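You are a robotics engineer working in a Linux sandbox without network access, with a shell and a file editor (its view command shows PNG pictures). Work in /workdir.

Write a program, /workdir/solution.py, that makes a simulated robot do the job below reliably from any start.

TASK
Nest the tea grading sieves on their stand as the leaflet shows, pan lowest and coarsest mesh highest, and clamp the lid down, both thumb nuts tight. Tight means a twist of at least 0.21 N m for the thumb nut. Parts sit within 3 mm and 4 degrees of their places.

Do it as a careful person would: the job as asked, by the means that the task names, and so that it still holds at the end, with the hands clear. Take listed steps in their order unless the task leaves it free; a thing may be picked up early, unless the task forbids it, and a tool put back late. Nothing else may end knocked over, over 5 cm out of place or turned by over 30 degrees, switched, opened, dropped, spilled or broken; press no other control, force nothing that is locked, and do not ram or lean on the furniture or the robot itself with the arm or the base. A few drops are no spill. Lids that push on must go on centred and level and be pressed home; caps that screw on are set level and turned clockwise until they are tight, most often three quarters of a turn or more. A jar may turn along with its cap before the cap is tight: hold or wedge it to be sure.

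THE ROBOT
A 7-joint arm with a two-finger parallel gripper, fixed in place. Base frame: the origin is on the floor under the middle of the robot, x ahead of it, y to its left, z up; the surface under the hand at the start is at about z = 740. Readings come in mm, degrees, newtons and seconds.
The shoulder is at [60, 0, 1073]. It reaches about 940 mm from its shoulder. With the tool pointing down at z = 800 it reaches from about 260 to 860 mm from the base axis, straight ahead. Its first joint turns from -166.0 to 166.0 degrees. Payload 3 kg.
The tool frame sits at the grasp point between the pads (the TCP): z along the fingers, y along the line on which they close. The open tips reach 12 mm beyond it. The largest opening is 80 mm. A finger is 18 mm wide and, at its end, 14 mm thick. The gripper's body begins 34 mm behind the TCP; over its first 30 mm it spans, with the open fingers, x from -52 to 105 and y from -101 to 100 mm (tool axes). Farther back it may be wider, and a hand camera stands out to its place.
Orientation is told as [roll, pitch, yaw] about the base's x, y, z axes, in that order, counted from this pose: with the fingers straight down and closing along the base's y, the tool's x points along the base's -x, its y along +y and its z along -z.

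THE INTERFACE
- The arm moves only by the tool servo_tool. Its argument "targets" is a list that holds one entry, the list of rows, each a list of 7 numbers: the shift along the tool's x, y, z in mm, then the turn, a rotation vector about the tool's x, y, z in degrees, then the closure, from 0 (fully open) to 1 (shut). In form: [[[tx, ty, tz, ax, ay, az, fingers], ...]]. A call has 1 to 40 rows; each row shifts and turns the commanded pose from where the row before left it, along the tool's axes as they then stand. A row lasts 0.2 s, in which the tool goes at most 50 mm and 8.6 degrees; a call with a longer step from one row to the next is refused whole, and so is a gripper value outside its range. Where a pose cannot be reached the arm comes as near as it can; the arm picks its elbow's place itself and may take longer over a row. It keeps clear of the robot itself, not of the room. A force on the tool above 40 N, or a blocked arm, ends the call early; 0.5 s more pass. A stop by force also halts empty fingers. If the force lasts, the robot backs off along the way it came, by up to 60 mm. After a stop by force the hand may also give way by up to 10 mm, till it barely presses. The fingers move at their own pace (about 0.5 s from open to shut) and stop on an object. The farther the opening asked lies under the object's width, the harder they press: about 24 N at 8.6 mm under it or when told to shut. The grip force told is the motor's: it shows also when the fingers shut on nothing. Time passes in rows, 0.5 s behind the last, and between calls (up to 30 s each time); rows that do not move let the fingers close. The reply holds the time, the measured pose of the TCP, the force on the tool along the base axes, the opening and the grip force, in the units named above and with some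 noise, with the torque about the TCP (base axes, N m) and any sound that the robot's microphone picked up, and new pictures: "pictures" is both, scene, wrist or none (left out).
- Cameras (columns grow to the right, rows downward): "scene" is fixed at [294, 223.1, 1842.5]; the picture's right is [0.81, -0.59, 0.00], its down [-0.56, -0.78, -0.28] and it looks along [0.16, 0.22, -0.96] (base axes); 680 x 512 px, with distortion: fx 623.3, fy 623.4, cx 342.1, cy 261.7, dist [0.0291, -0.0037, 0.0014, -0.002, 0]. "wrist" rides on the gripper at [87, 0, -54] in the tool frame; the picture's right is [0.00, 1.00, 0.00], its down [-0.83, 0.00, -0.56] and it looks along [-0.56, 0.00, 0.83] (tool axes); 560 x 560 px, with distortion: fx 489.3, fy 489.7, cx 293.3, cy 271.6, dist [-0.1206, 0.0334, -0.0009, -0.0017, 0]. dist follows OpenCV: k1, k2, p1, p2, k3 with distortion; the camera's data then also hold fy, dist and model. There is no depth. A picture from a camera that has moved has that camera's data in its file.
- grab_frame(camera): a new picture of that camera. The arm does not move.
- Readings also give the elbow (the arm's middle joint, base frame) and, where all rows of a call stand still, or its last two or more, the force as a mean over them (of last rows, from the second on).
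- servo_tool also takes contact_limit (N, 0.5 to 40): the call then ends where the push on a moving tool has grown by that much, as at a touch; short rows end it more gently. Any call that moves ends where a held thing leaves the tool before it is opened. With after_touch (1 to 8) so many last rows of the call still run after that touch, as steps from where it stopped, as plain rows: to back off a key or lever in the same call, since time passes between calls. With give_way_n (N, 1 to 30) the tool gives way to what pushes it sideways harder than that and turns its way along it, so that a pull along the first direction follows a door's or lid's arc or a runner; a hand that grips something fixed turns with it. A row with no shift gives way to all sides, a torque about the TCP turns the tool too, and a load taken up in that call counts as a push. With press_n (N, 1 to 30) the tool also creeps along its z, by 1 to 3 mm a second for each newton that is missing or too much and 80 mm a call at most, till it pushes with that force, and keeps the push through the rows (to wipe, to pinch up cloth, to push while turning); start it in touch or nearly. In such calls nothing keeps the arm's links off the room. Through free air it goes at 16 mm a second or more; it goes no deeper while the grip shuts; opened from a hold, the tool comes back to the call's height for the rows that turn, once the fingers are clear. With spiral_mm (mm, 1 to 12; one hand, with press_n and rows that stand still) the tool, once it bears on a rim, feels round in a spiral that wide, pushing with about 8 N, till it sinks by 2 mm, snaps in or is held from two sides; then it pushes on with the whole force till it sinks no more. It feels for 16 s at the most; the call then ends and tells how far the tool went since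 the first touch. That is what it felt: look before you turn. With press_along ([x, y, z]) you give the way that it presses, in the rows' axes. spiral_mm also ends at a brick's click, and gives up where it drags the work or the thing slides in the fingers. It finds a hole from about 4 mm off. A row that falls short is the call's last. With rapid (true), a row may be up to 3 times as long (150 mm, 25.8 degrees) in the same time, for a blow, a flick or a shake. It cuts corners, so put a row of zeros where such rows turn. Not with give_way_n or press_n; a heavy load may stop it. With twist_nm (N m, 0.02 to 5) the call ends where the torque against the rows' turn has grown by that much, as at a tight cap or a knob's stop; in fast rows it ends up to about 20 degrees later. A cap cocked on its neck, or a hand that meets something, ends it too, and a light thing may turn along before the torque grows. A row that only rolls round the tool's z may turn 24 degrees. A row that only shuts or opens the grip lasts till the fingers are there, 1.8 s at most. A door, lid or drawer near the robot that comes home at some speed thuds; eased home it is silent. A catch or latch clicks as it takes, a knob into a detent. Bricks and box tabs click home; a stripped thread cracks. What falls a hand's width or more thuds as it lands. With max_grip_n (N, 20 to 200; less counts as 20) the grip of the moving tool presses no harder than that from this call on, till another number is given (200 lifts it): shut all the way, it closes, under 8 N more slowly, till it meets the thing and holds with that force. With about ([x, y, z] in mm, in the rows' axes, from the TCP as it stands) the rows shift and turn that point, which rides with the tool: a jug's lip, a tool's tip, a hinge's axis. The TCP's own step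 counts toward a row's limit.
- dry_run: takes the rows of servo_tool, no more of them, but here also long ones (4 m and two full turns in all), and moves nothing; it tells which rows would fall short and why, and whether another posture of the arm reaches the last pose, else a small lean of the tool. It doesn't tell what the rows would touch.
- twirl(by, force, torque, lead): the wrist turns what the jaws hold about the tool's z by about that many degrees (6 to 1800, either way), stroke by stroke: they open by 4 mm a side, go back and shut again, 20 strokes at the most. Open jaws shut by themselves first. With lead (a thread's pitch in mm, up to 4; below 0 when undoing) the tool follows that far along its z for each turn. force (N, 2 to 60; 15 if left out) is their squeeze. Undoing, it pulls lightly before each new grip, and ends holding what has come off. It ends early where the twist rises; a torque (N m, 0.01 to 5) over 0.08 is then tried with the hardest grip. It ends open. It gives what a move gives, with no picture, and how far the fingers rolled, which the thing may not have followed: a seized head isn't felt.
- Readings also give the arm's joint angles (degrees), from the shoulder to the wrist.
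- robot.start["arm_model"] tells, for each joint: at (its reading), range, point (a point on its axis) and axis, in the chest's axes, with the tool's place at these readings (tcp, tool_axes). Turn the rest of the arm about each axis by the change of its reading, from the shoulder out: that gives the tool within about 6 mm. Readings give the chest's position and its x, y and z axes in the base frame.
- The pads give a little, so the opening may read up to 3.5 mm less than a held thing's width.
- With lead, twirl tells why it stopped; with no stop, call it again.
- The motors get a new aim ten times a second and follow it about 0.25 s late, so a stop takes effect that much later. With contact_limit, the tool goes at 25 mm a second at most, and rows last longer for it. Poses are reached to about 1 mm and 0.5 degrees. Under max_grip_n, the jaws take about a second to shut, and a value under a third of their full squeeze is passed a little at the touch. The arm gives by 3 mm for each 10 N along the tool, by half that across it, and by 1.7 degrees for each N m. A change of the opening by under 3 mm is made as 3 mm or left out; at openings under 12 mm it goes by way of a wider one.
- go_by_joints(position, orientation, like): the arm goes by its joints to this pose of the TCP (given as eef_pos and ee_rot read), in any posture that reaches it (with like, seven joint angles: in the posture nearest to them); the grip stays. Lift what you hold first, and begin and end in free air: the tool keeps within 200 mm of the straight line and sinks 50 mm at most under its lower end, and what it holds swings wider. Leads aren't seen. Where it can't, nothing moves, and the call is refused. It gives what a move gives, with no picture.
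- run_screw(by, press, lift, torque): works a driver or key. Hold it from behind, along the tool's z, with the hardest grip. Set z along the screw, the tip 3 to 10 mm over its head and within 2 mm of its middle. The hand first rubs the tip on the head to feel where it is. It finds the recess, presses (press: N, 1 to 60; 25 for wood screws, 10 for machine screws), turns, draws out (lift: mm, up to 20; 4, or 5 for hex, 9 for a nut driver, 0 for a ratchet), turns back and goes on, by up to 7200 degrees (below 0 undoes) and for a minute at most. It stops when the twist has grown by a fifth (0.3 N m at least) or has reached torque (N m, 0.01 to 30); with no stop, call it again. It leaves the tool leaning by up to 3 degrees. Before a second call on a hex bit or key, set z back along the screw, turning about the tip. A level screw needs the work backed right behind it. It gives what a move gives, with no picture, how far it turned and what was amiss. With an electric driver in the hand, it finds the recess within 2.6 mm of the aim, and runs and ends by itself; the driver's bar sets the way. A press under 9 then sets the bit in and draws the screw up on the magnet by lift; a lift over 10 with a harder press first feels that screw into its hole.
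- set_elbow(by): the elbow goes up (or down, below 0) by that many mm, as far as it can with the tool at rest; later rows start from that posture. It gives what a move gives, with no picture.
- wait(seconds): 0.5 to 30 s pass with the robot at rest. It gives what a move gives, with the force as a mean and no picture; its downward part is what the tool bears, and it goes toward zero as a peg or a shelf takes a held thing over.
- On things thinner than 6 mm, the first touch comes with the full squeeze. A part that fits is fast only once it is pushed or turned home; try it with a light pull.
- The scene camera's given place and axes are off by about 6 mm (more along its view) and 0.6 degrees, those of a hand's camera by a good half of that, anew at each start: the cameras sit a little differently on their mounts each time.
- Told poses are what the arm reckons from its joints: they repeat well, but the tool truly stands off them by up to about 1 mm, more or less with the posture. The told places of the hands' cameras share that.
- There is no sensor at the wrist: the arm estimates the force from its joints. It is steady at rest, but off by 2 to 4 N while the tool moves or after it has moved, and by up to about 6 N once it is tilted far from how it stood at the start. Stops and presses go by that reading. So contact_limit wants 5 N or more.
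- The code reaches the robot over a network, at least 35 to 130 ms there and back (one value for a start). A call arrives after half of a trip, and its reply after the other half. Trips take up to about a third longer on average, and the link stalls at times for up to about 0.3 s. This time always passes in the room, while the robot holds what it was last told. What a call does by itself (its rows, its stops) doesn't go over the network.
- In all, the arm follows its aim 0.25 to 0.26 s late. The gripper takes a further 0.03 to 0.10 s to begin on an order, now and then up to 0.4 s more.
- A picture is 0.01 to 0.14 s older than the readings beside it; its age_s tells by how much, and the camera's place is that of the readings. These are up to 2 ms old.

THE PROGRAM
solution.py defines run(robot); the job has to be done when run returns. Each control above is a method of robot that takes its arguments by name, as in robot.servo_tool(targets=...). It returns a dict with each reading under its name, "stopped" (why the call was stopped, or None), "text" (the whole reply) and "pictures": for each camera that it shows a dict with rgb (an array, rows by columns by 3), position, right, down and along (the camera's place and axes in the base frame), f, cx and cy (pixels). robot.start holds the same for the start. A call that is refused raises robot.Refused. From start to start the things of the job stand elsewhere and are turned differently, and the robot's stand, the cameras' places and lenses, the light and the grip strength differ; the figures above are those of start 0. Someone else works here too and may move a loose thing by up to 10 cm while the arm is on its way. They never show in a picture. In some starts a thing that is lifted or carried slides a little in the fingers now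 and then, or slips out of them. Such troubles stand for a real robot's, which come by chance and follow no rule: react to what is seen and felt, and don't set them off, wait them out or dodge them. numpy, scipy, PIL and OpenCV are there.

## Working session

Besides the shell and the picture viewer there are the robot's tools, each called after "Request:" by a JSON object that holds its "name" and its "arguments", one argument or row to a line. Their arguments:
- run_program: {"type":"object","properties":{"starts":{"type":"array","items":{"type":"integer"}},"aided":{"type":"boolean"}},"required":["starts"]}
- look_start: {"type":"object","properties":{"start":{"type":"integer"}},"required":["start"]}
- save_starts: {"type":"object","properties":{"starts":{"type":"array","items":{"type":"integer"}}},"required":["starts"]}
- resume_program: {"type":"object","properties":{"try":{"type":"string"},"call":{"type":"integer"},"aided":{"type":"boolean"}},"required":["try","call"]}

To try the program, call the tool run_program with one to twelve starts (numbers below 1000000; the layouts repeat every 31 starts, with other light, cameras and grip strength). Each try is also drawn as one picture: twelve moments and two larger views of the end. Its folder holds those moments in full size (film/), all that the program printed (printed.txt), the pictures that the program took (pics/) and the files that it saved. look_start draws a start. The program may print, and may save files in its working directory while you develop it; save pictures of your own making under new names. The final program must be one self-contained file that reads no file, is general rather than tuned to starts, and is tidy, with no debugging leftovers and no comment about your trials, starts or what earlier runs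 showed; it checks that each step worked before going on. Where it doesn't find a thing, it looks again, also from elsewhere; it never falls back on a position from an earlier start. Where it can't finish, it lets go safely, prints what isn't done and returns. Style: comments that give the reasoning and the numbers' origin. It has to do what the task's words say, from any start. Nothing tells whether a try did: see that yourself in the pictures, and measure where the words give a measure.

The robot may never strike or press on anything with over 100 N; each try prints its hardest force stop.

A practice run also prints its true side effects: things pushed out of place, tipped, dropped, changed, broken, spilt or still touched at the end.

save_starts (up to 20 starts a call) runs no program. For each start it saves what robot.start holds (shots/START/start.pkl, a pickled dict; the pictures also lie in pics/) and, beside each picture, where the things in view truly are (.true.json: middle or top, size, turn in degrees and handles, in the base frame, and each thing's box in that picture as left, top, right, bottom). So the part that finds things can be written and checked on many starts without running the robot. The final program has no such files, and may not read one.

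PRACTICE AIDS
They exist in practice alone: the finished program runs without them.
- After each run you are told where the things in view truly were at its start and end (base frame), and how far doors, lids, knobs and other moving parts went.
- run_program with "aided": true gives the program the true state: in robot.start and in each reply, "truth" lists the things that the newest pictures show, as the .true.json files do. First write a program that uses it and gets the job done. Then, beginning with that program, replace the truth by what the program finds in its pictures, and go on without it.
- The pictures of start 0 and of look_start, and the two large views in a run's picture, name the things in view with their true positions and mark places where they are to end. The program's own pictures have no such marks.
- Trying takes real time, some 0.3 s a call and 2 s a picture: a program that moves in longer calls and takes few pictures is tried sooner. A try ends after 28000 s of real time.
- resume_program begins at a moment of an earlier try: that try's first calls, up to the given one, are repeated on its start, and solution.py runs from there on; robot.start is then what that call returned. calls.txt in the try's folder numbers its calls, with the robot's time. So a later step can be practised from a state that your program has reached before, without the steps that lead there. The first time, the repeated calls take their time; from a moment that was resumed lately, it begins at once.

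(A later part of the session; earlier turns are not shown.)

```bash
cd /workdir && cat src/b_arm.py src/c_plan.py
```

```text
# ----------------------------------------------------------------------------------------------
# The arm
# ----------------------------------------------------------------------------------------------
class Kinematics:
    """The arm's chain as robot.start describes it, always solved with the elbow straight up."""

    def __init__(self, start):
        model = start["arm_model"]
        chest = Pose(start["chest position"], np.array(start["chest axes"]).T)
        self.zero = np.array(model["at"], float)
        self.limits = np.array(model["range"], float)
        self.points = chest.apply(model["point"])
        self.axes = np.array(model["axis"]) @ chest.R.T
        self.axes /= np.linalg.norm(self.axes, axis=1)[:, None]
        self.tool = chest @ Pose(model["tcp"], Rotation.from_matrix(np.array(model["tool_axes"]).T).as_matrix())
        self.shoulder = self.points[1]

    def forward(self, angles):
        """The tool's pose, and a point on each joint's axis with that axis."""
        turns = Rotation.from_rotvec(self.axes * (angles - self.zero)[:, None], degrees=True).as_matrix()
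        R, p = np.eye(3), np.zeros(3)
        points, axes = np.empty((7, 3)), np.empty((7, 3))
        for i in range(7):
            points[i], axes[i] = R @ self.points[i] + p, R @ self.axes[i]
            R = R @ turns[i]
            p = points[i] - R @ self.points[i]
        return Pose(p, R) @ self.tool, points, axes

    def azimuth(self, point):
        return bearing(point - self.shoulder)

    def wrist(self, pose):
        """The wrist's centre: 210 mm up the tool, then 88 mm square to that towards the shoulder."""
        top = pose.p - 210.0 * pose.R[:, 2]
        back = at_height(self.shoulder - top, 0.0)
        back -= (back @ pose.R[:, 2]) * pose.R[:, 2]
        return top + 88.0 * back / np.linalg.norm(back)

    def stretch(self, pose):
        """From the shoulder to the wrist's centre: 719 mm with the arm straight."""
        return float(np.linalg.norm(self.wrist(pose) - self.shoulder))

    def roll(self, pose):
        """About what the last joint reads at this pose."""
        middle = self.limits[6].mean()
        return middle + wrap(self.azimuth(pose.p) - pose.yaw - middle)

    def within_reach(self, pose):
        """A quick test. Under 225 mm of stretch the elbow is folded to its stop."""
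        return 225.0 < self.stretch(pose) < 712.0 and abs(self.roll(pose) - self.limits[6].mean()) < 156.0

    def inverse(self, pose):
        """The joint angles of this pose with the third joint at 0, or None."""
        angles = np.array([self.azimuth(pose.p), 25.0, 0.0, 115.0, 0.0, 40.0, self.roll(pose)])
        free = [0, 1, 3, 4, 5, 6]
        for _ in range(40):
            tool, points, axes = self.forward(angles)
            # 300 mm of shift weigh as much as one radian of turn.
            error = np.r_[(pose.p - tool.p) / 300.0, Rotation.from_matrix(pose.R @ tool.R.T).as_rotvec()]
            if np.linalg.norm(error) < 1e-3:
                inside = (angles > self.limits[:, 0] + 2).all() and (angles < self.limits[:, 1] - 2).all()
                return angles if inside else None
            J = np.vstack([np.cross(axes, tool.p - points).T / 300.0, axes.T])[:, free]
            step = np.degrees(np.linalg.solve(J.T @ J + 1e-4 * np.eye(6), J.T @ error))
            angles[free] += step * min(1.0, 20.0 / np.abs(step).max())
        return None


class Arm:
    """Moves by absolute poses. servo_tool takes steps from the commanded pose, so that is kept as `aim`."""

    SPEED = 110.0    # mm/s. The stop by force comes 0.25 s late; at this pace a collision stays under 100 N.
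    TOUCH = 6.0      # N. The force reading wanders by up to 4 N while the tool moves.

    def __init__(self, robot):
        self.robot = robot
        self.kin = Kinematics(robot.start)
        self.closure = 0.0
        self.read(robot.start)
        self.aim = self.pose

    def read(self, reply):
        self.reply = reply
        self.pose = Pose(reply["eef_pos"],
                         Rotation.from_euler("xyz", reply["ee_rot"], degrees=True).as_matrix() @ TOOL_DOWN)
        self.width = float(reply["width"])
        return reply

    def miss(self, goal):
        return float(np.linalg.norm(self.pose.p - goal.p))

    def send(self, poses, **options):
        """One servo_tool call, a row for each pose. Returns why it stopped, or None."""
        rows = []
        for a, b in zip([self.aim] + poses, poses):
            step = a.inverse() @ b
            vector = Rotation.from_matrix(step.R).as_rotvec(degrees=True)
            rows.append([float(v) for v in (*step.p, *vector, self.closure)])
        stopped = self.read(self.robot.servo_tool(targets=[rows], **options))["stopped"]
        # A stop, a press or a row that falls short leaves the commanded pose where the tool is.
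        lost = stopped or "press_n" in options or self.miss(poses[-1]) > 3.0 or self.pose.angle_to(poses[-1]) > 1.5
        self.aim = self.pose if lost else poses[-1]
        return stopped

    def move(self, *goals, speed=SPEED):
        """Straight lines through free air; raises Trouble where the tool does not arrive."""
        poses = steps([self.aim, *goals], speed * 0.2, 8.0)
        for first in range(0, len(poses), 40):
            part = poses[first:first + 40]
            stopped = self.send(part)
            if stopped:
                raise Trouble(stopped)
            if self.miss(part[-1]) > 8.0:
                raise Trouble("the arm fell short of a pose")

    def settle(self, goal, tolerance=0.45):
        """Move, then take out what friction in the joints has left over (up to 1 mm)."""
        self.move(goal, speed=60.0)
        for _ in range(3):
            if gap(self.pose.p, goal.p) < tolerance and self.pose.angle_to(goal) < 0.4:
                break
            share = self.pose.towards(goal, 0.8)
            self.move(self.aim @ (self.pose.inverse() @ share))

    def feel(self, by):
        """Shift slowly and stop at a touch. Returns whether there was one."""
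        stopped = self.send(steps([self.aim, self.aim.shifted(by)], 3.0, 8.0)[:40], contact_limit=self.TOUCH)
        if stopped and "force" not in stopped:
            raise Trouble(stopped)
        return bool(stopped)

    def jump(self, goal):
        """Go by the joints, high over the work. This also puts the elbow back up: it wanders in servo rows."""
        angles = self.kin.inverse(goal)
        if angles is None:
            raise Trouble("a pose is out of reach")
        rpy = Rotation.from_matrix(goal.R @ TOOL_DOWN).as_euler("xyz", degrees=True)
        try:
            reply = self.robot.go_by_joints(position=goal.p.tolist(), orientation=rpy.tolist(), like=angles.tolist())
        except self.robot.Refused as refusal:
            raise Trouble(str(refusal))
        self.read(reply)
        self.aim = goal if self.miss(goal) < 3.0 else self.pose
        if reply["stopped"] or self.miss(goal) > 8.0:
            raise Trouble(reply["stopped"] or "the arm fell short of a pose")

    def jaws(self, opening):
        self.closure = float(np.clip(1.0 - opening / 80.0, 0.0, 1.0))
        self.send([self.aim] * 2)


# ----------------------------------------------------------------------------------------------
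# Room to move: the hand is a set of boxes and capsules, what stands about is a cloud of balls
# ----------------------------------------------------------------------------------------------
# (x, y and z ranges in the tool's axes), from the robot's description and pictures of the hand.
HAND_BOXES = np.array([
    [[-24, 24], [-104, 104], [-62, -34]],      # the body, thinner at its lower end
    [[-35, 35], [-104, 104], [-152, -62]],     # the body, and the grip on the last link
    [[-53, -20], [-19, 19], [-98, -34]],       # the box on its back
    [[70, 112], [-17, 17], [-86, -39]],        # the camera
    [[30, 80], [-8, 8], [-112, -62]],          # the camera's stalk
], float)
HAND_CORNERS = np.vstack([grid(*box) for box in HAND_BOXES])
HIGH = TABLE + 330.0    # travel by the joints may sink 50 mm; the tips then still clear the 260 mm leaflet

# Half the width, half the length and the height of each kind of part.
SIZES = {
    "pan": (RING_RADIUS, RING_RADIUS, RING_HEIGHT),
    "sieve": (RING_RADIUS, RING_RADIUS, RING_HEIGHT),
    "lid": (RING_RADIUS, RING_RADIUS, LID_HEIGHT),
    "nut": (NUT_RADIUS, NUT_RADIUS, NUT_HEIGHT),
    "bar": (BAR_WIDTH / 2, BAR_LENGTH / 2, BAR_HEIGHT),
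    "rest": (REST_WIDTH / 2, REST_LENGTH / 2, REST_HEIGHT),
}


def box_distance(points, boxes):
    """The least distance from each point to the boxes, below 0 inside one."""
    out = np.abs(points[:, None] - boxes.mean(2)) - (boxes[..., 1] - boxes[..., 0]) / 2
    return (np.linalg.norm(np.maximum(out, 0), axis=2) + np.minimum(out.max(2), 0)).min(1)


def line_distance(points, a, b):
    share = np.clip((points - a) @ (b - a) / ((b - a) @ (b - a)), 0, 1)
    return np.linalg.norm(points - a - share[:, None] * (b - a), axis=1)


def balls(points, radius):
    return np.c_[points, np.full(len(points), float(radius))]


def board(along, across):
    """Points of the leaflet in its own frame, from their places on the leaning sheet."""
    return grid(along, across, [0]) @ turn([0, 1, 0], -LEAFLET_LEAN).T


class Part:
    """A loose thing. Its pose has the origin under its middle, z up, and y along a bar."""

    def __init__(self, kind, pose):
        self.kind = kind
        self.name = kind        # a sieve's name gains its colour once that has been seen
        self.pose = pose
        self.placed = False

    def outline(self):
        """Points on its edges and its top, in its own frame."""
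        x, y, top = SIZES[self.kind]
        if self.kind in ("bar", "rest"):
            return grid(np.linspace(-x, x, 3), np.linspace(-y, y, int(y / 5)), [0, top])
        if self.kind == "lid":
            return np.vstack([circle(x, LID_PLATE), circle(36, LID_PLATE, 18), circle(KNOB_RADIUS, top, 14)])
        return np.vstack([circle(x, top, int(x)), circle(x, top / 3, int(x)), circle(x / 2, top, 8)])

    def distance(self, points):
        """From points given in its own frame to its hull."""
        x, y, top = SIZES[self.kind]
        if self.kind in ("bar", "rest"):
            return box_distance(points, np.array([[[-x, x], [-y, y], [0, top]]]))
        out = np.c_[np.hypot(points[:, 0], points[:, 1]) - x, np.abs(points[:, 2] - top / 2) - top / 2]
        return np.linalg.norm(np.maximum(out, 0), axis=1) + np.minimum(out.max(1), 0)


class Grip:
    """A way to hold a part: the tool's pose, the part's pose in the tool, and the opening on the way there."""

    def __init__(self, pose, held, opening, cost):
        self.pose, self.held, self.opening, self.cost = pose, held, opening, cost


class Room:
    """What is known to stand on the table, and the plans that keep the arm clear of it."""

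    def __init__(self, kin):
        self.kin = kin
        self.stand = None      # origin under the seat's middle, x away from the robot, y through the posts
        self.leaflet = None    # origin in the middle of its lower edge, x towards its back
        self.parts = []

    def seat(self, level):
        """The foot of the part at this level of the stack: the pan's is 0, the lid's 6."""
        return self.stand.shifted(UP * (PLATE_HEIGHT + level * PITCH))

    def stud(self, side):
        """The top of the left (1) or the right (-1) stud."""
        return self.stand @ Pose([0.0, side * POST_OFFSET, STUD_TOP])

    def cloud(self, without=None):
        """Everything but one part. The bar's rest is left out with it: the fingers stay above the rest."""
        found = [balls(part.pose.apply(part.outline()), 1.0) for part in self.parts
                 if part is not without and not (part.kind == "rest" and without and without.kind == "bar")]
        plate = grid(np.linspace(-1, 1, 12) * PLATE_WIDTH / 2, np.linspace(-1, 1, 18) * PLATE_LENGTH / 2,
                     [PLATE_HEIGHT])
        posts = grid([0], [-POST_OFFSET, POST_OFFSET], np.arange(POST_SHOULDER - POST_RADIUS, PLATE_HEIGHT, -7))
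        studs = grid([0], [-POST_OFFSET, POST_OFFSET], np.arange(STUD_TOP - STUD_RADIUS, POST_SHOULDER, -5))
        found += [balls(self.stand.apply(plate), 0.0), balls(self.stand.apply(posts), POST_RADIUS),
                  balls(self.stand.apply(studs), STUD_RADIUS)]
        if self.leaflet is not None:
            sheet = board(np.linspace(0, LEAFLET_LENGTH, 17), np.linspace(-1, 1, 22) * LEAFLET_WIDTH / 2)
            found.append(balls(self.leaflet.apply(sheet), 12.0))    # its place is known to about a centimetre
        return np.vstack(found)

    def clearance(self, pose, opening, cloud, load=None):
        """The least gap between the cloud and the hand, the wrist and the load (a part and its pose in the tool)."""
        least = pose.apply(HAND_CORNERS)[:, 2].min() - TABLE
        cloud = cloud[np.hypot(*(cloud[:, :2] - pose.p[:2]).T) < 330.0]
        if not len(cloud):
            return least
        points = cloud[:, :3]
        # A finger is 18 by 14 mm at its end and 27 mm thick at its root.
        fingers = [[[-10, 10], sorted([s * opening / 2, s * (opening / 2 + thick)]), z]
                   for s in (-1, 1) for thick, z in ((14, [-7, 12]), (27, [-34, -7]))]
        gaps = box_distance(pose.local(points), np.vstack([HAND_BOXES, fingers]))
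        # The last two links stand along the tool. The forearm's fork passes the wrist's centre on the left.
        wrist = self.kin.wrist(pose)
        left = heading(self.kin.azimuth(wrist) + 90.0)
        back = self.kin.shoulder + UP * 150.0 - wrist
        for a, b, radius in ((pose.apply([0, 0, -150]), pose.apply([0, 0, -250]), 48.0),
                             (pose.apply([0, 0, -210]), wrist, 55.0),
                             (wrist, wrist + 75.0 * left, 62.0),
                             (wrist + 40.0 * left, wrist + 0.4 * back, 62.0)):
            gaps = np.minimum(gaps, line_distance(points, a, b) - radius)
        if load is not None:
            part, held = load
            gaps = np.minimum(gaps, part.distance((pose @ held).local(points)))
        return min(least, float((gaps - cloud[:, 3]).min()))

    def way_clearance(self, poses, opening, cloud, load=None, needed=-np.inf):
        """The least clearance along a way; gives up as soon as that is under what is needed."""
        least = np.inf
        for pose in poses[:1] + steps(poses, 14.0, 7.0):
            if not self.kin.within_reach(pose):
                return -np.inf
            least = min(least, self.clearance(pose, opening, cloud, load))
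            if least < needed:
                break
        return least

    def above(self, pose, z):
        """The pose at another height, drawn in or out where that would be beyond the arm's reach."""
        stretch, outward = self.kin.stretch(pose), heading(self.kin.azimuth(pose.p))
        pose = pose.at(z)
        for _ in range(120):
            if self.kin.stretch(pose) > np.clip(stretch, 700.0, 710.0):
                pose = pose.shifted(-3.0 * outward)
            elif self.kin.stretch(pose) < np.clip(stretch, 227.0, 245.0):
                pose = pose.shifted(3.0 * outward)
            else:
                break
        return pose

    def column(self, pose):
        """The way up from a pose to the height of travel."""
        heights = [z for z in pose.p[2] + np.array([40.0, 90.0, 140.0, 220.0]) if z < HIGH - 5.0]
        return [pose] + [self.above(pose, z) for z in heights + [max(HIGH, pose.p[2])]]

    def best(self, options, cloud, needed=3.0, ample=14.0):
        """The option with the least cost, counting a lack of room as one, that can be reached from above."""
        choice, lowest = None, np.inf
        for grip in sorted(options, key=lambda option: option.cost):
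            if grip.cost >= lowest:
                break
            way = self.column(grip.pose)
            enough = max(needed, ample - (lowest - grip.cost))
            room = self.way_clearance(way, grip.opening, cloud, needed=enough)
            if room >= enough and all(self.kin.inverse(pose) is not None for pose in (way[0], way[-1])):
                choice, lowest = grip, grip.cost + max(0.0, ample - room)
        return choice

    def strain(self, pose):
        """A cost for poses near the ends of the elbow's or the last joint's range, where the arm follows badly."""
        stretch = self.kin.stretch(pose)
        return (0.3 * max(0.0, stretch - 690.0, 260.0 - stretch)
                + 0.2 * max(0.0, abs(self.kin.roll(pose) - self.kin.limits[6].mean()) - 135.0))

    def ring_grips(self, part):
        """A ring is wider than the jaws, so one finger goes inside and they pinch its wall.

        Where an upright tool cannot get at it, the tool leans away from the ring's middle. The pads then tip
        the ring up until its wall lies flat on them, so it sits in the hand just the same.
        """
        outward = self.kin.azimuth(part.pose.p) - part.pose.yaw
        for swing, side, lean in itertools.product(range(-180, 180, 10), (-1, 1), (0, 6, 11, 16, 21)):
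            inward = heading(outward + swing)
            # The pads are 17 mm tall, so they lie on the wall with the TCP 8 mm under the rim. A leaning tool
            # grips higher, to keep the hand's low end off the neighbours.
            depth = 8.0 if lean < 11 else 6.0
            square = tool_down(at_height(-WALL_RADIUS * inward, RING_HEIGHT - depth), outward + swing + 90.0 * side)
            pose = part.pose @ Pose(square.p, turn(np.cross(inward, UP), lean) @ square.R)
            # Rings are let down by their near wall, so a like grip saves turning on the way.
            twist = abs(self.kin.roll(pose) + 90.0 * side)
            yield Grip(pose, square.inverse(), 22.0, 0.5 * lean + 0.03 * twist + self.strain(pose))

    def round_grips(self, part, height, opening, roll):
        """From above on a knob or a nut, best with the last joint at `roll`.

        A lean is about the line on which the jaws close, so the part stays upright on the table as they shut.
        """
        outward = self.kin.azimuth(part.pose.p) - part.pose.yaw
        for swing, lean in itertools.product(range(-180, 180, 15), (0, 10, -10, 20, -20, 30, -30)):
            square = tool_down([0, 0, height + 0.12 * abs(lean)], outward + swing)
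            grip = Pose(square.p, square.R @ turn([0, 1, 0], lean))
            pose = part.pose @ grip
            yield Grip(pose, grip.inverse(), opening,
                       (8.0 + 0.5 * abs(lean)) * bool(lean) + 0.03 * abs(self.kin.roll(pose) - roll)
                       + self.strain(pose))

    def bar_grips(self, part, offsets):
        """Across the bar, the tips 1.5 mm over its underside, so that it can be set on a flat top.

        An offset is towards the camera, which then has the nearer hole in full view.
        """
        for (rank, offset), side in itertools.product(enumerate(offsets), (-1, 1)):
            square = tool_down([0, 0, 13.5], 90.0 * side)
            grip = Pose(square.p + offset * square.R[:, 0], square.R)
            pose = part.pose @ grip
            twist = abs(abs(self.kin.roll(pose)) - 90.0)
            yield Grip(pose, grip.inverse(), 46.0, rank + 0.01 * twist + self.strain(pose))

    def placings(self, part, held, foot, roll, opening):
        """The tool poses that put a held part on this foot, best with the last joint at `roll`."""
        for yaw in range(0, 360, 180 if part.kind == "bar" else 5):
            pose = foot @ upright([0, 0, 0], yaw) @ held.inverse()
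            # Rings are let down by their near wall: the far one is harder to reach and close to the leaflet.
            if part.kind not in ("pan", "sieve") or self.stand.local(pose.p)[0] < -40.0:
                yield Grip(pose, held, opening, 0.02 * abs(self.kin.roll(pose) - roll) + self.strain(pose))

    def carry(self, start, goal, part, held, opening):
        """A way for a held part from one pose in free air to another.

        It stays as low as the neighbours allow, so that a part that slips has the least way to fall, and
        rises only in front of its goal. Where no low way is free it goes over the posts.
        """
        cloud, load = self.cloud(part), (part, held)
        needed = min(8.0, min(self.clearance(p, opening, cloud, load) for p in (start, goal)) - 0.5)

        def route(*corners):
            # The last joint cannot go all the way round, so the turn is shared out by that joint's angle.
            points = np.vstack([np.linspace(a, b, 3)[1:] for a, b in zip(corners, corners[1:])])
            run = np.cumsum([gap(a, b) for a, b in zip([corners[0], *points], points)])
            rolls = np.interp(run, [0.0, max(run[-1], 1.0)], [self.kin.roll(start), self.kin.roll(goal)])
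            poses = [tool_down(point, self.kin.azimuth(point) - roll) for point, roll in zip(points, rolls)]
            return poses[:-1]

        low = max(start.p[2], TABLE + RING_HEIGHT + 12.0 + max(held.p[2], 12.0))
        top = max(low, goal.p[2])
        first, last = [start, self.above(start, low)], [self.above(goal, top), goal]
        ways = [[start, self.above(start, top)] + last] if gap(start.p, goal.p) < 60.0 else []
        back = -self.stand.R[:, 0] if gap(goal.p, self.stand.p) < 110.0 else np.zeros(3)
        detours = [self.stand.apply([x, y, low - TABLE]) for x in (-150, -220, -290) for y in (-300, -200, 200, 300)]
        for distance, detour in itertools.product((130.0, 170.0), [None] + detours):
            front = goal.shifted(back * distance).at(low)
            middle = (first[-1].p + front.p) / 2 if detour is None else detour
            ways.append(first + route(first[-1].p, middle, front.p) + [front, front.at(top)] + last)
        ways.sort(key=lambda way: sum(np.linalg.norm(a.p - b.p) for a, b in zip(way, way[1:])))
        up, down = self.column(start), self.column(goal)
        ways.append(up + route(up[-1].p, (up[-1].p + down[-1].p) / 2, down[-1].p) + down[::-1])
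        for way in ways:
            if self.way_clearance(way, opening, cloud, load, needed) >= needed:
                return way
        raise Trouble(f"there is no free way for the {part.name}")
```

```bash
cd /workdir && cat src/d_see.py src/e_fit.py
```

```text
# ----------------------------------------------------------------------------------------------
# Pictures, and the rough search for things in them by colour
# ----------------------------------------------------------------------------------------------
def ramp(value, zero, one):
    return np.clip((value - zero) / (one - zero), 0.0, 1.0)


class View:
    """One picture with its camera. `pose` has x to the right, y down and z along the view."""

    def __init__(self, picture):
        axes = np.array([picture["right"], picture["down"], picture["along"]], float).T
        self.told = self.pose = Pose(picture["position"], Rotation.from_matrix(axes).as_matrix())
        self.focal = np.array([picture["f"], picture.get("fy", picture["f"])], float)
        self.centre = np.array([picture["cx"], picture["cy"]], float)
        self.dist = picture.get("dist", [0.0] * 5)
        self.rgb = np.asarray(picture["rgb"], np.float32)
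        self.open = np.ones(self.rgb.shape[:2], np.uint8)    # 0 where the robot itself is in the way
        self.smooth = cv2.GaussianBlur(self.rgb, (0, 0), 0.7)
        self.colours = {}

    def project(self, points):
        """Pixel positions; far outside the picture for points that are behind or beside the camera."""
        local = self.pose.local(points)
        x, y = (local[..., i] / np.maximum(local[..., 2], 1.0) for i in (0, 1))
        k1, k2, p1, p2, k3 = self.dist
        rr = x * x + y * y
        near = np.minimum(rr, 1.5)
        radial = 1 + near * (k1 + near * (k2 + near * k3))
        bent = np.stack([x * radial + 2 * p1 * x * y + p2 * (rr + 2 * x * x),
                         y * radial + 2 * p2 * x * y + p1 * (rr + 2 * y * y)], -1)
        return np.where((local[..., 2:] > 1.0) & (rr[..., None] < 4.0), bent * self.focal + self.centre, -1e3)

    def hide(self, spheres):
        """Mark what these spheres (x, y, z, radius) cover."""
        depths = self.pose.local(spheres[:, :3])[:, 2]
        for pixel, depth, radius in zip(self.project(spheres[:, :3]), depths, spheres[:, 3]):
            if pixel[0] > -1e3:
                size = self.focal[0] * radius / max(depth, radius)
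                cv2.circle(self.open, tuple(int(v) for v in pixel), int(size), 0, -1)

    def hide_fingers(self, tool, opening):
        for side in (-1, 1):
            ends = grid([-11, 11], side * (opening / 2 + np.array([-1.5, 16.0])), [13.0])
            roots = grid([-12, 12], side * (opening / 2 + np.array([-1.5, 34.0])), [-34.0])
            hull = cv2.convexHull(np.rint(self.project(tool.apply(np.vstack([ends, roots])))).astype(np.int32))
            cv2.fillConvexPoly(self.open, hull, 0)

    def read(self, image, pixels):
        """The values of an image at these pixels; NaN outside the picture and on the robot."""
        column, row = (np.rint(pixels[..., i]).astype(int) for i in (0, 1))
        height, width = self.open.shape
        seen = (column >= 0) & (column < width) & (row >= 0) & (row < height)
        column, row = column * seen, row * seen
        values = image[row, column].astype(np.float32)
        values[~(seen & (self.open[row, column] > 0))] = np.nan
        return values

    def inside(self, pixels, margin):
        """Which pixels lie this far inside the picture and not on the robot."""
        within = (pixels > margin).all(-1) & (pixels < np.array(self.open.shape[::-1]) - 1 - margin).all(-1)
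        return within & ~np.isnan(self.read(self.open, pixels))

    def material(self, name):
        return self.colours[name]

    def sample(self, colour, points):
        return self.read(self.colours[colour], self.project(points))

    def logs(self, blur):
        """Log red/green, log blue/green and log green: a colour cast or a shadow only adds to these."""
        red, green, blue = cv2.split(np.log(cv2.GaussianBlur(self.rgb, (0, 0), blur) + 2.0))
        return np.dstack([red - green, blue - green, green])

    def classify(self, table):
        """How well each pixel matches each material, from its logs less the table's.

        The materials lie at (0, 0, 0) table, (0.2, -1.0, -0.6) brass, (0.27, -0.07, -0.8) the bar,
        (-0.18, 0.34, -0.9) the stand, (0, 0.04, -0.65) mesh and (-0.03, 0.13, 0.1) paper. The table's own
        spread is 0.01 in colour, and shadows darken it by up to 0.4.
        """
        red, blue, light = cv2.split(self.logs(1.0) - np.float32(table))
        brass = ramp(blue, -0.25, -0.5)
        brown = ramp(red, 0.1, 0.18) * (1 - brass)
        slate = ramp(blue, 0.17, 0.26) * ramp(red, -0.07, -0.13) * ramp(light, -0.2, -0.4)
        self.colours = {
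            "table": ramp(np.hypot(red, blue), 0.09, 0.05) * ramp(light, -0.6, -0.35),
            "brass": brass, "brown": brown, "slate": slate,
            "grey": ramp(light, -0.2, -0.45) * (1 - brass) * (1 - slate),
            "paper": ramp(blue, 0.05, 0.09) * ramp(light, -0.45, -0.25),
        }
        for name in ("brass", "brown", "slate"):
            self.colours["not " + name] = 1 - self.colours[name]


def table_colour(view, points):
    """The commonest colour among these points of the table's plane, or None if too few are in view."""
    values = view.read(view.logs(1.5), view.project(points))
    values = values[~np.isnan(values[:, 0])]
    if len(values) < 40:
        return None
    values = values[::1 + len(values) // 1500]
    alike = np.linalg.norm((values[:, None] - values) * [1, 1, 0.1], axis=2) < 0.04
    # The wood is the yellowest of the large surfaces; the floor, the walls and the paper are bluer.
    counts = alike.sum(1)
    common = np.flatnonzero(counts > 0.4 * counts.max())
    rough = values[common, 1].min()
    common = common[values[common, 1] < rough + 0.06]
    return np.median(values[alike[common[counts[common].argmax()]]], axis=0)


def frame(length, width, z, step=12.0):
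    """Points along a rectangle's edges; its length lies along y."""
    x, y = (np.linspace(-size / 2, size / 2, 2 + int(size / step)) for size in (width, length))
    return np.vstack([grid(x, y[[0, -1]], [z]), grid(x[[0, -1]], y, [z])])


def opposite(points):
    """Pairs of points on opposite sides of the middle; a pair matches only as well as its worse point."""
    return np.stack([points, points * [-1, -1, 1]], axis=1)


# For each kind: the spacing of the search, the turns to try, and groups of points of the part, each with the
# material that it should show and the share of it that must. The first group also picks the places to try.
PATTERNS = {
    "stand": (6.0, range(0, 180, 4), [
        ("slate", 0.7, np.vstack([frame(PLATE_LENGTH - 12, PLATE_WIDTH - 12, PLATE_HEIGHT),
                                  frame(PLATE_LENGTH - 50, PLATE_WIDTH - 30, PLATE_HEIGHT, 30.0)])),
        ("not slate", 0.75, frame(PLATE_LENGTH + 20, PLATE_WIDTH + 20, PLATE_HEIGHT / 2)),
        ("table", 0.1, opposite(frame(PLATE_LENGTH + 70, PLATE_WIDTH + 70, 0, 30.0)))]),
    "bar": (3.0, range(0, 180, 3), [
        ("brown", 0.65, frame(BAR_LENGTH - 8, BAR_WIDTH - 12, 20.0)),
        ("not brown", 0.7, frame(BAR_LENGTH + 16, BAR_WIDTH + 18, 15.0)),
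        ("table", 0.1, opposite(frame(BAR_LENGTH + 40, BAR_WIDTH + 50, 0, 30.0)))]),
    "lid": (4.0, [0], [
        ("brass", 0.65, np.vstack([circle(47, LID_PLATE, 24), circle(37, LID_PLATE, 18)])),
        ("not brass", 0.7, circle(13, LID_HEIGHT, 10)),
        ("not brass", 0.7, circle(62, LID_PLATE / 2, 24))]),
    "pan": (4.0, [0], [
        ("brass", 0.8, np.vstack([circle(47, 20, 24), circle(33, 20, 12)])),
        ("brass", 0.8, circle(13, LID_HEIGHT, 10)),
        ("not brass", 0.6, circle(64, RING_HEIGHT / 2, 24))]),
    "sieve": (4.0, [0], [
        ("grey", 0.6, np.vstack([circle(46, 20, 24), circle(33, 20, 16), circle(15, 20, 8)])),
        ("not brass", 0.8, circle(36, 20, 12)),
        ("table", 0.15, opposite(circle(68, RING_HEIGHT / 2, 30)))]),
    "nut": (2.0, [0], [
        ("brass", 0.6, circle(11, NUT_HEIGHT - 2, 12)),
        ("not brass", 0.8, circle(26, NUT_HEIGHT / 2, 16)),
        ("table", 0.15, opposite(circle(30, NUT_HEIGHT / 2, 16)))]),
}


def match(view, groups, places, yaws):
    """The score of a pattern at each place with its best turn (0 where it does not fit), and that turn."""
    scores = np.zeros((len(yaws), len(places)))
    for row, yaw in zip(scores, yaws):
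        alive = np.arange(len(places))
        for colour, least, points in groups:
            pattern = points.reshape(len(points), -1, 3) @ turn(UP, yaw).T
            values = view.sample(colour, places[alive, None, None] + pattern).min(2)
            seen = (~np.isnan(values)).sum(1)
            share = np.nansum(values, axis=1) / np.maximum(seen, 1)
            fits = (share >= least) & (seen >= (0.6 if points.ndim == 2 else 0.3) * len(points))
            row[alive] = np.where(fits, row[alive] + share / len(groups), 0.0)
            alive = alive[fits]
    return scores.max(0), np.asarray(yaws)[scores.argmax(0)]


def detect(view, kind, low, high):
    """The likely poses of things of a kind that stand within these bounds of x and y, the best first."""
    spacing, yaws, groups = PATTERNS[kind]
    places = grid(np.arange(low[0], high[0], spacing), np.arange(low[1], high[1], spacing), [TABLE])
    colour, _, points = groups[0]
    probes = [[0, 0, points[0, 2]]] if len(yaws) > 1 else points[:12:4]
    hits = sum(view.sample(colour, places + probe) > 0.4 for probe in probes)
    places = places[hits > 0]
    scores, turns = match(view, groups, places, yaws)
    found = []
    while len(scores) and scores.max() > 0:
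        best = scores.argmax()
        distance = np.linalg.norm(places - places[best], axis=1)
        # The score has a flat top, so its middle is taken.
        top = (distance < 20.0) & (scores > scores[best] - 0.015)
        found.append((scores[best], upright(places[top].mean(0), turns[best])))
        scores[distance < (28.0 if kind == "nut" else 90.0)] = 0.0
    return found


def detect_leaflet(view, stand):
    """The leaflet stands behind the stand: paper inside its border, the table before and beside it."""
    half = LEAFLET_WIDTH / 2
    groups = [("paper", 0.5, np.vstack([board([5], np.linspace(5 - half, half - 5, 20)),
                                        board(np.linspace(5, 150, 8), [5 - half, half - 5])])),
              ("paper", 0.4, board(np.linspace(20, 160, 5), np.linspace(20 - half, half - 20, 9))),
              ("table", 0.3, np.vstack([grid([-12], np.linspace(-half, half, 16), [0]),
                                        board(np.linspace(0, 150, 8), [-12 - half, half + 12])]))]
    places = stand.apply(grid(np.arange(80, 260, 6), np.arange(-240, 241, 6), [0]))
    scores, turns = match(view, groups, places, stand.yaw + np.arange(-40, 41, 3))
    best = scores.argmax()
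    return (scores[best], upright(places[best], turns[best])) if scores[best] > 0 else None


def arm_spheres(kin, angles):
    """Spheres that cover the robot at these joint angles."""
    tool, points, _ = kin.forward(np.asarray(angles, float))
    chain = [kin.shoulder - UP * 330.0, kin.shoulder, points[3], points[5], tool.apply([0, 0, -210]),
             tool.apply([0, 0, -90])]
    links = np.vstack([np.linspace(a, b, 8) for a, b in zip(chain, chain[1:])])
    hand = tool.apply([[0, -65, -75], [0, 65, -75], [0, -35, -15], [0, 35, -15], [75, 0, -70]])
    return np.vstack([balls(links, 105.0), balls(hand, 55.0)])


REACHABLE = grid(np.arange(-200, 1000, 15), np.arange(-950, 950, 15), [TABLE])
REACHABLE = REACHABLE[np.abs(np.hypot(REACHABLE[:, 0] - 60.0, REACHABLE[:, 1]) - 575.0) < 275.0]

# ----------------------------------------------------------------------------------------------
# Exact poses: the edges that a thing should show are fitted to those in the picture
# ----------------------------------------------------------------------------------------------
class Edge:
    """Points on an edge, with its direction and the way out across it.

    With a material, the edge is taken only where that lies inside and not outside. One without is
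    used in the last rounds of a fit alone, when it can no longer be mistaken for its neighbour.
    """

    def __init__(self, points, along, out, material=None, tag=""):
        self.points, self.material, self.tag = np.asarray(points, float), material, tag
        self.along, self.out = (np.broadcast_to(v, self.points.shape) for v in (along, out))


def arc(eye, radius, z, side, material=None, out=(1, 0), centre=(0, 0, 0), tag=""):
    """The part of a level circle that `eye` sees; `out` is given as (radial, upward).

    side: "near" or "far" as the outer wall there faces the eye or not, "all", or the rim (radius, z)
    through which an inner wall is seen.
    """
    radial = circle(1.0, 0.0, int(np.clip(3 * radius, 20, 150)))
    points = radial * radius + UP * z
    sight = eye - centre - points
    facing = (radial * sight).sum(1) / np.linalg.norm(sight, axis=1)
    if isinstance(side, str):
        keep = {"near": facing > 0.12, "far": facing < -0.03, "all": facing < 2.0}[side]
    else:
        crossing = points + sight * (side[1] - z) / np.maximum(sight[:, 2:], 1.0)
        keep = (facing < -0.15) & (np.hypot(crossing[:, 0], crossing[:, 1]) < side[0])
    radial = radial[keep]
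    return Edge(points[keep] + centre, np.cross(UP, radial), out[0] * radial + out[1] * UP, material, tag)


def flanks(eye, radius, low, high, material=None, centre=(0, 0, 0), tag=""):
    """The two upright outlines of a cylinder."""
    sight = eye - centre
    spread = np.degrees(np.arccos(min(1.0, radius / max(np.hypot(sight[0], sight[1]), 1e-6))))
    heights = np.linspace(low, high, 2 + int((high - low) / 4))
    radial = np.repeat([heading(bearing(sight) + s * spread) for s in (-1, 1)], len(heights), axis=0)
    return Edge(radial * radius + np.outer(np.tile(heights, 2), UP) + centre, UP, radial, material, tag)


def box_outline(eye, half_x, half_y, low, high, material, tag=""):
    """The outline of a box: its upper edges where a side faces away, its lower edges where one faces the eye."""
    edges = []
    for out, reach, span in (((1, 0, 0), half_x, half_y), ((-1, 0, 0), half_x, half_y),
                             ((0, 1, 0), half_y, half_x), ((0, -1, 0), half_y, half_x)):
        out = np.array(out, float)
        along, near = np.cross(UP, out), eye @ out > reach
        points = out * reach + UP * (low if near else high) + np.outer(np.arange(4 - span, span - 3.9, 3.0), along)
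        edges.append(Edge(points, along, out, material, tag + (" near" if near else " far") + (" x" if out[0] else " y")))
    return edges


def post_edges(eye, side):
    centre = np.array([0.0, side * POST_OFFSET, 0.0])
    return [flanks(eye, POST_RADIUS, 90.0, POST_SHOULDER - 4, centre=centre, tag="post"),
            arc(eye, POST_RADIUS, POST_SHOULDER, "near", centre=centre, tag="shoulder"),
            flanks(eye, STUD_RADIUS, POST_SHOULDER + 12, STUD_TOP - 4, centre=centre, tag="stud"),
            arc(eye, STUD_TIP, STUD_TOP, "all", centre=centre, tag="tip")]


def stand_edges(eye):
    return (box_outline(eye, PLATE_WIDTH / 2, PLATE_LENGTH / 2, PLATE_FEET, PLATE_HEIGHT - 0.5, "slate", "plate")
            + [arc(eye, SEAT_OUTER, SEAT_TOP, "all", tag="seat outer"), arc(eye, SEAT_INNER, SEAT_TOP, "all", tag="seat inner")]
            + post_edges(eye, -1) + post_edges(eye, 1))


def find_edges(view, pose, edges, reach):
    """Looks across each edge point for the edge in the picture, up to `reach` pixels away.

    Returns the points that are in view, their pixels and unit normals there, how far along the normal the
    edge was found (NaN for none), and the number of the edge that each belongs to.
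    """
    number = np.concatenate([np.full(len(edge.points), i) for i, edge in enumerate(edges)])
    points, along, out = (np.vstack([getattr(edge, name) for edge in edges]) for name in ("points", "along", "out"))
    pixels = view.project(pose.apply(points))
    seen = view.inside(pixels, 4.0)
    number, points, along, out, pixels = (a[seen] for a in (number, points, along, out, pixels))
    if not seen.any():
        return points, pixels, pixels, np.zeros(0), number
    tangent = view.project(pose.apply(points + 0.3 * along)) - pixels
    normal = tangent[:, ::-1] * [1, -1] / np.maximum(np.linalg.norm(tangent, axis=1), 1e-9)[:, None]
    normal *= np.where(((view.project(pose.apply(points + 0.3 * out)) - pixels) * normal).sum(1) < 0, -1, 1)[:, None]
    # Samples lie half a pixel apart; the contrast is taken over 2 pixels, the material over 5.
    offsets = np.arange(-reach - 3.0, reach + 3.01, 0.5)
    line = (pixels[:, None] + offsets[:, None] * normal[:, None]).astype(np.float32)
    colour = cv2.remap(view.smooth, line, None, cv2.INTER_LINEAR, borderMode=cv2.BORDER_REPLICATE)
    contrast = np.linalg.norm(colour[:, 7:-3] - colour[:, 3:-7], axis=2)
    peaks = (contrast[:, 1:-1] >= contrast[:, :-2]) & (contrast[:, 1:-1] > contrast[:, 2:]) & (contrast[:, 1:-1] > 5.0)
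    score = peaks * np.sqrt(contrast[:, 1:-1]) * np.exp(-0.5 * (offsets[6:-6] / reach) ** 2)
    for material in {edge.material for edge in edges} - {None}:
        rows = np.isin(number, [i for i, edge in enumerate(edges) if edge.material == material])
        if rows.any():
            share = cv2.remap(view.material(material), line[rows], None, cv2.INTER_LINEAR, borderMode=cv2.BORDER_REPLICATE)
            score[rows] *= ramp(share[:, 1:-11] - share[:, 11:-1], 0.2, 0.7)
    row, best = np.arange(len(score)), score.argmax(1)
    before, at, after = (contrast[row, best + i] for i in range(3))
    found = offsets[6:-6][best] + 0.25 * (after - before) / np.maximum(2 * at - before - after, 1e-6)
    return points, pixels, normal, np.where(score[row, best] > 0, found, np.nan), number


def fit(arrange, spread, reaches, start=None):
    """Finds the numbers that make the modelled edges lie on the seen ones.

    arrange(numbers) gives a list of (view, pose of the thing, function from the eye's place to its edges).
    `spread` is how far from 0 each number is expected to be. Returns the numbers, the share of the
    edge points with a material that then lie within 1.5 pixels of a seen edge, and how many those are.
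    """
    spread = np.asarray(spread, float)
    numbers = np.zeros(len(spread)) if start is None else np.array(start, float)

    def pixels_at(numbers, points):
        return np.vstack([view.project(pose.apply(p)) for (view, pose, _), p in zip(arrange(numbers), points)])

    for reach in reaches:
        matches, sure = [], []
        for view, pose, model in arrange(numbers):
            edges = [edge for edge in model(pose.local(view.pose.p)) if edge.material or reach <= 3.0]
            matches.append(find_edges(view, pose, edges, reach))
            sure.append(np.array([edge.material is not None for edge in edges])[matches[-1][4]])
        points = [match[0] for match in matches]
        pixels, normal, found = (np.concatenate([match[i] for match in matches]) for i in (1, 2, 3))
        sure, good = np.concatenate(sure), ~np.isnan(found)
        if good.sum() < 12:
            return numbers, 0.0, 0
        slopes = np.stack([((pixels_at(numbers + 0.02 * step, points) - pixels) * normal).sum(1) / 0.02
                           for step in np.eye(len(numbers))], axis=1)
        J, wanted, change = slopes[good], found[good], np.zeros(len(numbers))
        for scale in np.geomspace(reach, max(0.5, reach / 10), 5):
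            # Neighbouring points share their errors, so each counts as if it were 1.5 pixels off.
            weights = 1.0 / (1.0 + ((wanted - J @ change) / scale) ** 2) ** 2 / 1.5 ** 2
            change = np.linalg.solve((J.T * weights) @ J + np.diag(spread ** -2),
                                     (J.T * weights) @ wanted - numbers / spread ** 2)
        numbers = numbers + change
    close = (np.abs(np.nan_to_num(found - slopes @ change, nan=99.0)) < 1.5) & sure
    return numbers, close.sum() / max(sure.sum(), 1), int(close.sum())
```

```bash
cd /workdir && cat src/g_job.py dev_stub.py
```

```text
# ----------------------------------------------------------------------------------------------
# The job
# ----------------------------------------------------------------------------------------------
# What the opening reads with each kind in the jaws; the pads give by up to 3.5 mm.
HELD_WIDTH = {"pan": (1.0, 7.0), "sieve": (1.0, 7.0), "lid": (37.0, 45.0), "bar": (24.0, 31.0), "nut": (27.0, 34.0)}
MIDDLE_ROLL = -45.0     # the middle of the last joint's range


class Job:
    def __init__(self, robot):
        self.robot = robot
        self.arm = Arm(robot)
        self.room = Room(self.arm.kin)
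        self.eyes = Eyes(robot, self.arm, self.room)

    # ---- getting about -----------------------------------------------------------------------
    def rise(self):
        if self.arm.aim.p[2] < HIGH - 3.0:
            self.arm.move(*self.room.column(self.arm.aim)[1:])

    def travel(self, goal):
        self.rise()
        self.arm.jump(goal)

    def rolled(self, point, roll):
        """The upright tool at this point with the last joint at this angle."""
        return tool_down(point, self.arm.kin.azimuth(np.asarray(point, float)) - roll)

    def look_at(self, point, roll, height=HIGH):
        """Bring a point into the middle of the hand's picture; the camera looks past the tool's axis."""
        pose = self.rolled(point, roll)
        self.travel(self.room.above(pose.shifted(pose.R[:, 0] * 0.25 * (height - point[2])), height))
        return self.eyes.look()

    # ---- finding things ----------------------------------------------------------------------
    def overview(self):
        """A picture of the scene camera, with the arm turned to where it hides the least of the work."""
        kin, view = self.arm.kin, View(self.robot.start["pictures"]["scene"])
        along = view.pose.R[:, 2]
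        middle = view.pose.p + along * (TABLE - view.pose.p[2]) / along[2]
        middle = middle if self.room.stand is None else self.room.stand.p
        work = REACHABLE[np.linalg.norm(REACHABLE - middle, axis=1) < 520.0]

        def hidden(pose):
            view.open[:] = 1
            view.hide(arm_spheres(kin, kin.inverse(pose)))
            away = abs(kin.azimuth(pose.p) - kin.azimuth(self.arm.pose.p))
            return np.isnan(view.read(view.open, view.project(work))).mean() + 1e-4 * away

        sides = np.clip(kin.azimuth(middle) + np.array([-100, -80, -60, 60, 80, 100]), -135, 135)
        self.travel(min((self.rolled(at_height(kin.shoulder + 380.0 * heading(side), HIGH + 60.0), 0.0)
                         for side in sides), key=hidden))
        return self.eyes.look("scene")

    def survey(self):
        scene = self.overview()
        self.eyes.find_stand(scene)
        views = []
        centre = at_height(self.room.stand.p, HIGH + 20.0)
        for roll, back in ((90, 110), (90, 0), (0, 0), (-90, 0), (-180, 0), (0, 130)):
            pose = self.rolled(centre, roll)
            self.travel(pose.shifted(pose.R[:, 0] * back))
            views.append(self.eyes.look())
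        self.eyes.calibrate(views)
        self.eyes.take_stock(scene)

    def find(self, name):
        for _ in range(3):
            part = self.eyes.guess(name)
            if part is not None:
                self.look_at(part.pose.p, 90.0)
                if self.eyes.locate(part):
                    return part
            self.eyes.take_stock(self.overview())
        raise Trouble(f"the {name} was not found")

    # ---- handling ----------------------------------------------------------------------------
    def grips(self, part, offsets=(42, 36, 48, 30)):
        if part.kind == "bar":
            return self.room.bar_grips(part, offsets)
        if part.kind == "lid":
            return self.room.round_grips(part, LID_HEIGHT - 2.0, 62.0, MIDDLE_ROLL)
        if part.kind == "nut":
            return self.room.round_grips(part, NUT_HEIGHT - 1.0, 52.0, MIDDLE_ROLL)
        return self.room.ring_grips(part)

    def pick(self, part, **choices):
        """Take a part that has just been found. Returns its pose in the hand."""
        arm, room = self.arm, self.room
        grip = room.best(self.grips(part, **choices), room.cloud(part))
        if grip is None:
            raise Trouble(f"there is no room to grip the {part.name}")
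        planned = part.pose
        way = room.column(grip.pose)
        self.travel(way[-1])
        arm.jaws(grip.opening)
        # It may be moved while the hand is on its way, so it is looked at again from 140 and from 40 mm.
        for leg in (way[:2:-1], way[2:0:-1]):
            change = part.pose @ planned.inverse()
            arm.move(*[change @ pose for pose in leg])
            self.eyes.look()
            if not self.eyes.locate(part) or gap(part.pose.p, planned.p) > 7.0:
                raise Trouble(f"the {part.name} has moved")
        goal = part.pose @ planned.inverse() @ grip.pose
        arm.move(goal.shifted(UP * 30.0))
        arm.settle(goal.shifted(UP * 24.0))
        if arm.feel(-UP * 24.0) and arm.pose.p[2] > goal.p[2] + 3.0:
            raise Trouble(f"the fingers met something beside the {part.name}")
        arm.jaws(0.0)
        least, most = HELD_WIDTH[part.kind]
        if not least < arm.width < most:
            arm.jaws(grip.opening)
            raise Trouble(f"the {part.name} is not in the jaws")
        held = grip.held.shifted([0.0, 0.0, arm.pose.p[2] - goal.p[2]])
        self.load = (part, grip.opening)
        arm.move(room.above(goal, goal.p[2] + 44.0), speed=60.0)
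        return self.eyes.in_hand(part, held)

    def put(self, part, held, foot, drop, roll=None):
        """Bring a held part `drop` over its place and let it down by touch. Returns how high it still stands."""
        arm, room = self.arm, self.room
        roll = arm.kin.roll(arm.aim) if roll is None else roll
        hover = room.best(room.placings(part, held, foot.shifted(UP * drop), roll, self.load[1]), room.cloud(part))
        if hover is None:
            raise Trouble(f"there is no room to put the {part.name} down")
        arm.move(*room.carry(arm.aim, hover.pose, part, held, arm.width)[1:])
        place = upright(foot.p, (hover.pose @ held).yaw)
        held = self.eyes.in_hand(part, held)
        goal = place @ held.inverse()
        arm.settle(goal.shifted(UP * drop))
        arm.feel(-UP * (drop + 4.0))
        part.pose = arm.pose @ held
        return arm.pose.p[2] - goal.p[2]

    def ease_in(self, part):
        """A part that stands on a rim or a stud feels its way in. Returns how far it sank."""
        before = self.arm.pose
        self.arm.send([self.arm.aim] * 5, press_n=8, spiral_mm=4, press_along=(-self.arm.aim.R[2]).tolist())
        part.pose = self.arm.pose @ before.inverse() @ part.pose
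        return before.p[2] - self.arm.pose.p[2]

    def release(self):
        self.arm.jaws(self.load[1])
        self.load = None

    def set_aside(self, part, held):
        """Put a held part on a bare spot of the table, well away from the stand."""
        foot = self.eyes.bare_spot(part, self.arm.aim @ held)
        self.put(part, held, foot, 12.0)
        self.release()

    # ---- the steps ---------------------------------------------------------------------------
    def clear_bar(self):
        """The bar lies so near the stand that the hand could not get at it beside the finished stack."""
        bar = self.find("bar")
        if gap(bar.pose.p, self.room.stand.p) < 250.0:
            self.set_aside(bar, self.pick(bar, offsets=(0, 15, -15, 30, -30, 50, -50, 70, -70)))

    def stack(self, level):
        part = self.find(STACK[level])
        if self.put(part, self.pick(part), self.room.seat(level), SKIRT + 6.0) > 3.0:
            self.ease_in(part)
        self.release()
        self.arm.move(self.arm.aim.shifted(UP * 130.0))
        self.eyes.look()
        if not self.eyes.seated(part, self.room.seat(level)):
            raise Trouble(f"the {part.name} is not seated")
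        part.placed = True

    def fit_bar(self):
        bar = self.find("bar")
        seat = self.room.stand.shifted(UP * POST_SHOULDER)
        if self.put(bar, self.pick(bar), seat, STUD_TOP - POST_SHOULDER + 6.0) > 3.0:
            self.ease_in(bar)
        self.release()
        self.arm.move(self.arm.aim.shifted(UP * 130.0))
        self.eyes.look()
        if not self.eyes.seated(bar, seat):
            raise Trouble("the bar is not seated")
        bar.placed = True

    def fit_nut(self, side):
        nut = self.find("nut")
        held = self.pick(nut)
        if held.tilt > 6.0:
            self.set_aside(nut, held)
            nut = self.find("nut")
            held = self.pick(nut)
        if self.put(nut, held, self.room.stud(side).shifted(-UP * 14.0), 22.0, MIDDLE_ROLL) > 6.0:
            self.ease_in(nut)
        self.release()
        self.arm.move(self.arm.aim.shifted(UP * 70.0))
        self.eyes.look()
        nut.placed = True

    def persist(self, step, *arguments):
        for _ in range(5):
            try:
                return step(*arguments)
            except Trouble as trouble:
                print(f"{trouble}; trying again")
                self.eyes.look()
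                if self.load:
                    self.release()
                self.rise()
                self.eyes.look()
        raise Trouble("giving up")

    def do(self):
        self.load = None
        self.survey()
        self.persist(self.clear_bar)
        for level in range(len(STACK)):
            self.persist(self.stack, level)
        self.persist(self.fit_bar)
        for side in (-1, 1):
            self.persist(self.fit_nut, side)
        self.rise()
import json,sys,traceback
np.set_printoptions(precision=1,suppress=True,linewidth=200)
KIND={'brass pan':'pan','sieve lid':'lid','thumb nut':'nut','clamp bar':'bar'}
LOG=[]
class Eyes:
    def __init__(s,robot,arm,room): s.robot,s.arm,s.room=robot,arm,room; s.known={}; s.note(robot.start['truth'])
    def note(s,truth):
        for t in truth:
            if t['name']!='thumb nut':
                o=s.known.get(t['name'])
                if o and gap(o['centre'],t['centre'])>4 and not (getattr(JOB,'load',None)): print('      MOVED',t['name'],o['centre'],t['centre'],'tcp',s.arm.pose.p)
                s.known[t['name']]=t
    def look(s,camera='wrist'):
        g=s.robot.grab_frame(camera=camera); s.truth=g['truth']; s.note(s.truth); r=dict(s.arm.reply); r['pictures']=g['pictures']
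        fr=[f.name for f in traceback.extract_stack()][:-1]; tag='/'.join(fr[fr.index('do')+1:])
        LOG.append(dict(tag=tag,camera=camera,time=r['time'],p=s.arm.pose.p.tolist(),R=s.arm.pose.R.tolist(),truth=s.truth,q=r['joint angles'],width=r['width'],part=CUR[0],campos=list(r['pictures'][camera]['position'])))
        json.dump(LOG,open('log.json','w'))
        v=View(r['pictures'][camera])
        if camera=='scene': v.hide(arm_spheres(s.arm.kin,r['joint angles'])); v.classify(table_colour(v,REACHABLE))
        return v
    def find_stand(s,scene):
        p=detect(scene,'stand',(-200,-950),(1000,950))[0][1]; s.room.stand=upright(p.p,bearing(p.p)+wrap(p.yaw-bearing(p.p),180))
    def calibrate(s,views):
        t=s.known['sieve stand']; foot=at_height(t['centre'],TABLE); s.shift=foot-s.room.stand.p
        s.room.stand=upright(foot,bearing(foot)+wrap(t['yaw']+90-bearing(foot),180))
    def pose(s,t): return upright([*t['centre'][:2],t['foot_top_z'][0]],t['yaw']+90 if t['name']=='clamp bar' else 0)
    def take_stock(s,scene):
        scene.pose=scene.pose.shifted(s.shift); s.scene=scene; s.room.leaflet=detect_leaflet(scene,s.room.stand)[1]
        truth=s.robot.grab_frame(camera='scene')['truth'] if not hasattr(s,'st') else s.truth; s.st=1
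        truth=[t for t in truth if t['name']=='thumb nut']+[t for t in s.known.values()]
        keep=[p for p in s.room.parts if p.placed or p.kind=='rest']; new=[]
        for t in truth:
            n=t['name']
            if n in KIND or n.endswith('sieve'):
                p=Part(KIND.get(n,'sieve'),s.pose(t)); p.name=KIND.get(n,n)
                if not any(k.name==p.name and np.linalg.norm(k.pose.p-p.pose.p)<30 for k in keep): new.append(p)
                if p.kind=='bar' and not s.room.parts: new.append(Part('rest',p.pose.at(TABLE)))
        s.room.parts=keep+new
    def guess(s,name):
        l=[p for p in s.room.parts if p.name==name and not p.placed]; CUR[0]=name
        return l[0] if l else None
    def near(s,part,p):
        l=[t for t in s.truth if KIND.get(t['name'],t['name'])==part.name]
        return min(l,key=lambda t:np.linalg.norm(np.array(t['centre'])-p)) if l else None
    def locate(s,part):
        t=s.near(part,part.pose.p)
        if t is None: print('   not in view',part.name); return False
        new=s.pose(t)
        if part.kind=='bar': new=upright(new.p,part.pose.yaw+wrap(new.yaw-part.pose.yaw,180))
        if gap(new.p,part.pose.p)>3 or t['tilt']: print('   locate',part.name,new.p-part.pose.p,'tilt',t['tilt'],'tcp-part',s.arm.pose.p-part.pose.p)
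        part.pose=new; return True
    def in_hand(s,part,held):
        s.look(); t=s.near(part,s.arm.pose.p)
        if t is None: print('   in hand: not in truth',part.name); return held
        mid=s.arm.pose.local(t['centre'])-held.apply([0,0,SIZES[part.kind][2]/2])
        print('   in hand',part.name,'off',mid,'tilt',t['tilt'],'tool tilt',round(s.arm.pose.tilt,1),'yaw',round(wrap(t['yaw']-s.arm.pose.yaw),1),'w',s.arm.width,'q',s.arm.reply['joint angles'],'t',s.arm.reply['time'])
        if np.linalg.norm(mid)>25: raise Trouble('lost')
        return held.shifted(mid) if np.linalg.norm(mid)>1.8 else held
    def seated(s,part,foot):
        t=s.near(part,foot.p)
        if t is None: print('   seated: not in truth'); return False
        d=s.pose(t).p-foot.p; print('   seated',part.name,d,'tilt',t['tilt']); part.pose=s.pose(t)
        return np.linalg.norm(d)<3 and t['tilt']<2
    def bare_spot(s,part,now):
        room=s.room; x,y,_=SIZES[part.kind]; best=None
        area=grid(np.linspace(-x-45,x+45,9),np.linspace(-y-40,y+40,19),[0])
        for p in REACHABLE[::3]:
            if not 380<gap(p,room.kin.shoulder)<680 or gap(p,room.stand.p)<220 or room.stand.local(p)[0]>40: continue
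            for turnby in range(-90,90,30):
                pose=upright(p,now.yaw+turnby); cost=gap(p,now.p)+0.5*abs(turnby)+3*max(0,290-gap(p,room.stand.p))
                if best and cost>=best[0]: continue
                if np.nan_to_num(s.scene.sample('table',pose.apply(area))).mean()>0.985: best=(cost,pose)
        print('   spot',room.stand.local(best[1].p),best[0]); return best[1]
CUR=['']; JOB=None
def traced(cls,name):
    f=getattr(cls,name)
    def g(self,*a,**k):
        r=f(self,*a,**k); print('  ',name,[x for x in a if isinstance(x,(int,float,str))],'->',r if isinstance(r,(int,float,str,bool,type(None))) else '', 't',JOB.arm.reply['time']); return r
    setattr(cls,name,g)
for n in ('put','ease_in','stack','fit_nut','fit_bar','clear_bar'): traced(Job,n)
_send=Arm.send
def send(self,poses,**o):
    st=_send(self,poses,**o)
    if st and 'as much as was asked' not in st or 'press_n' in o: print('   STOP',self.reply['text'].replace('\n',' | '))
    return st
Arm.send=send
def run(robot):
    global JOB
    JOB=Job(robot); JOB.do()
```

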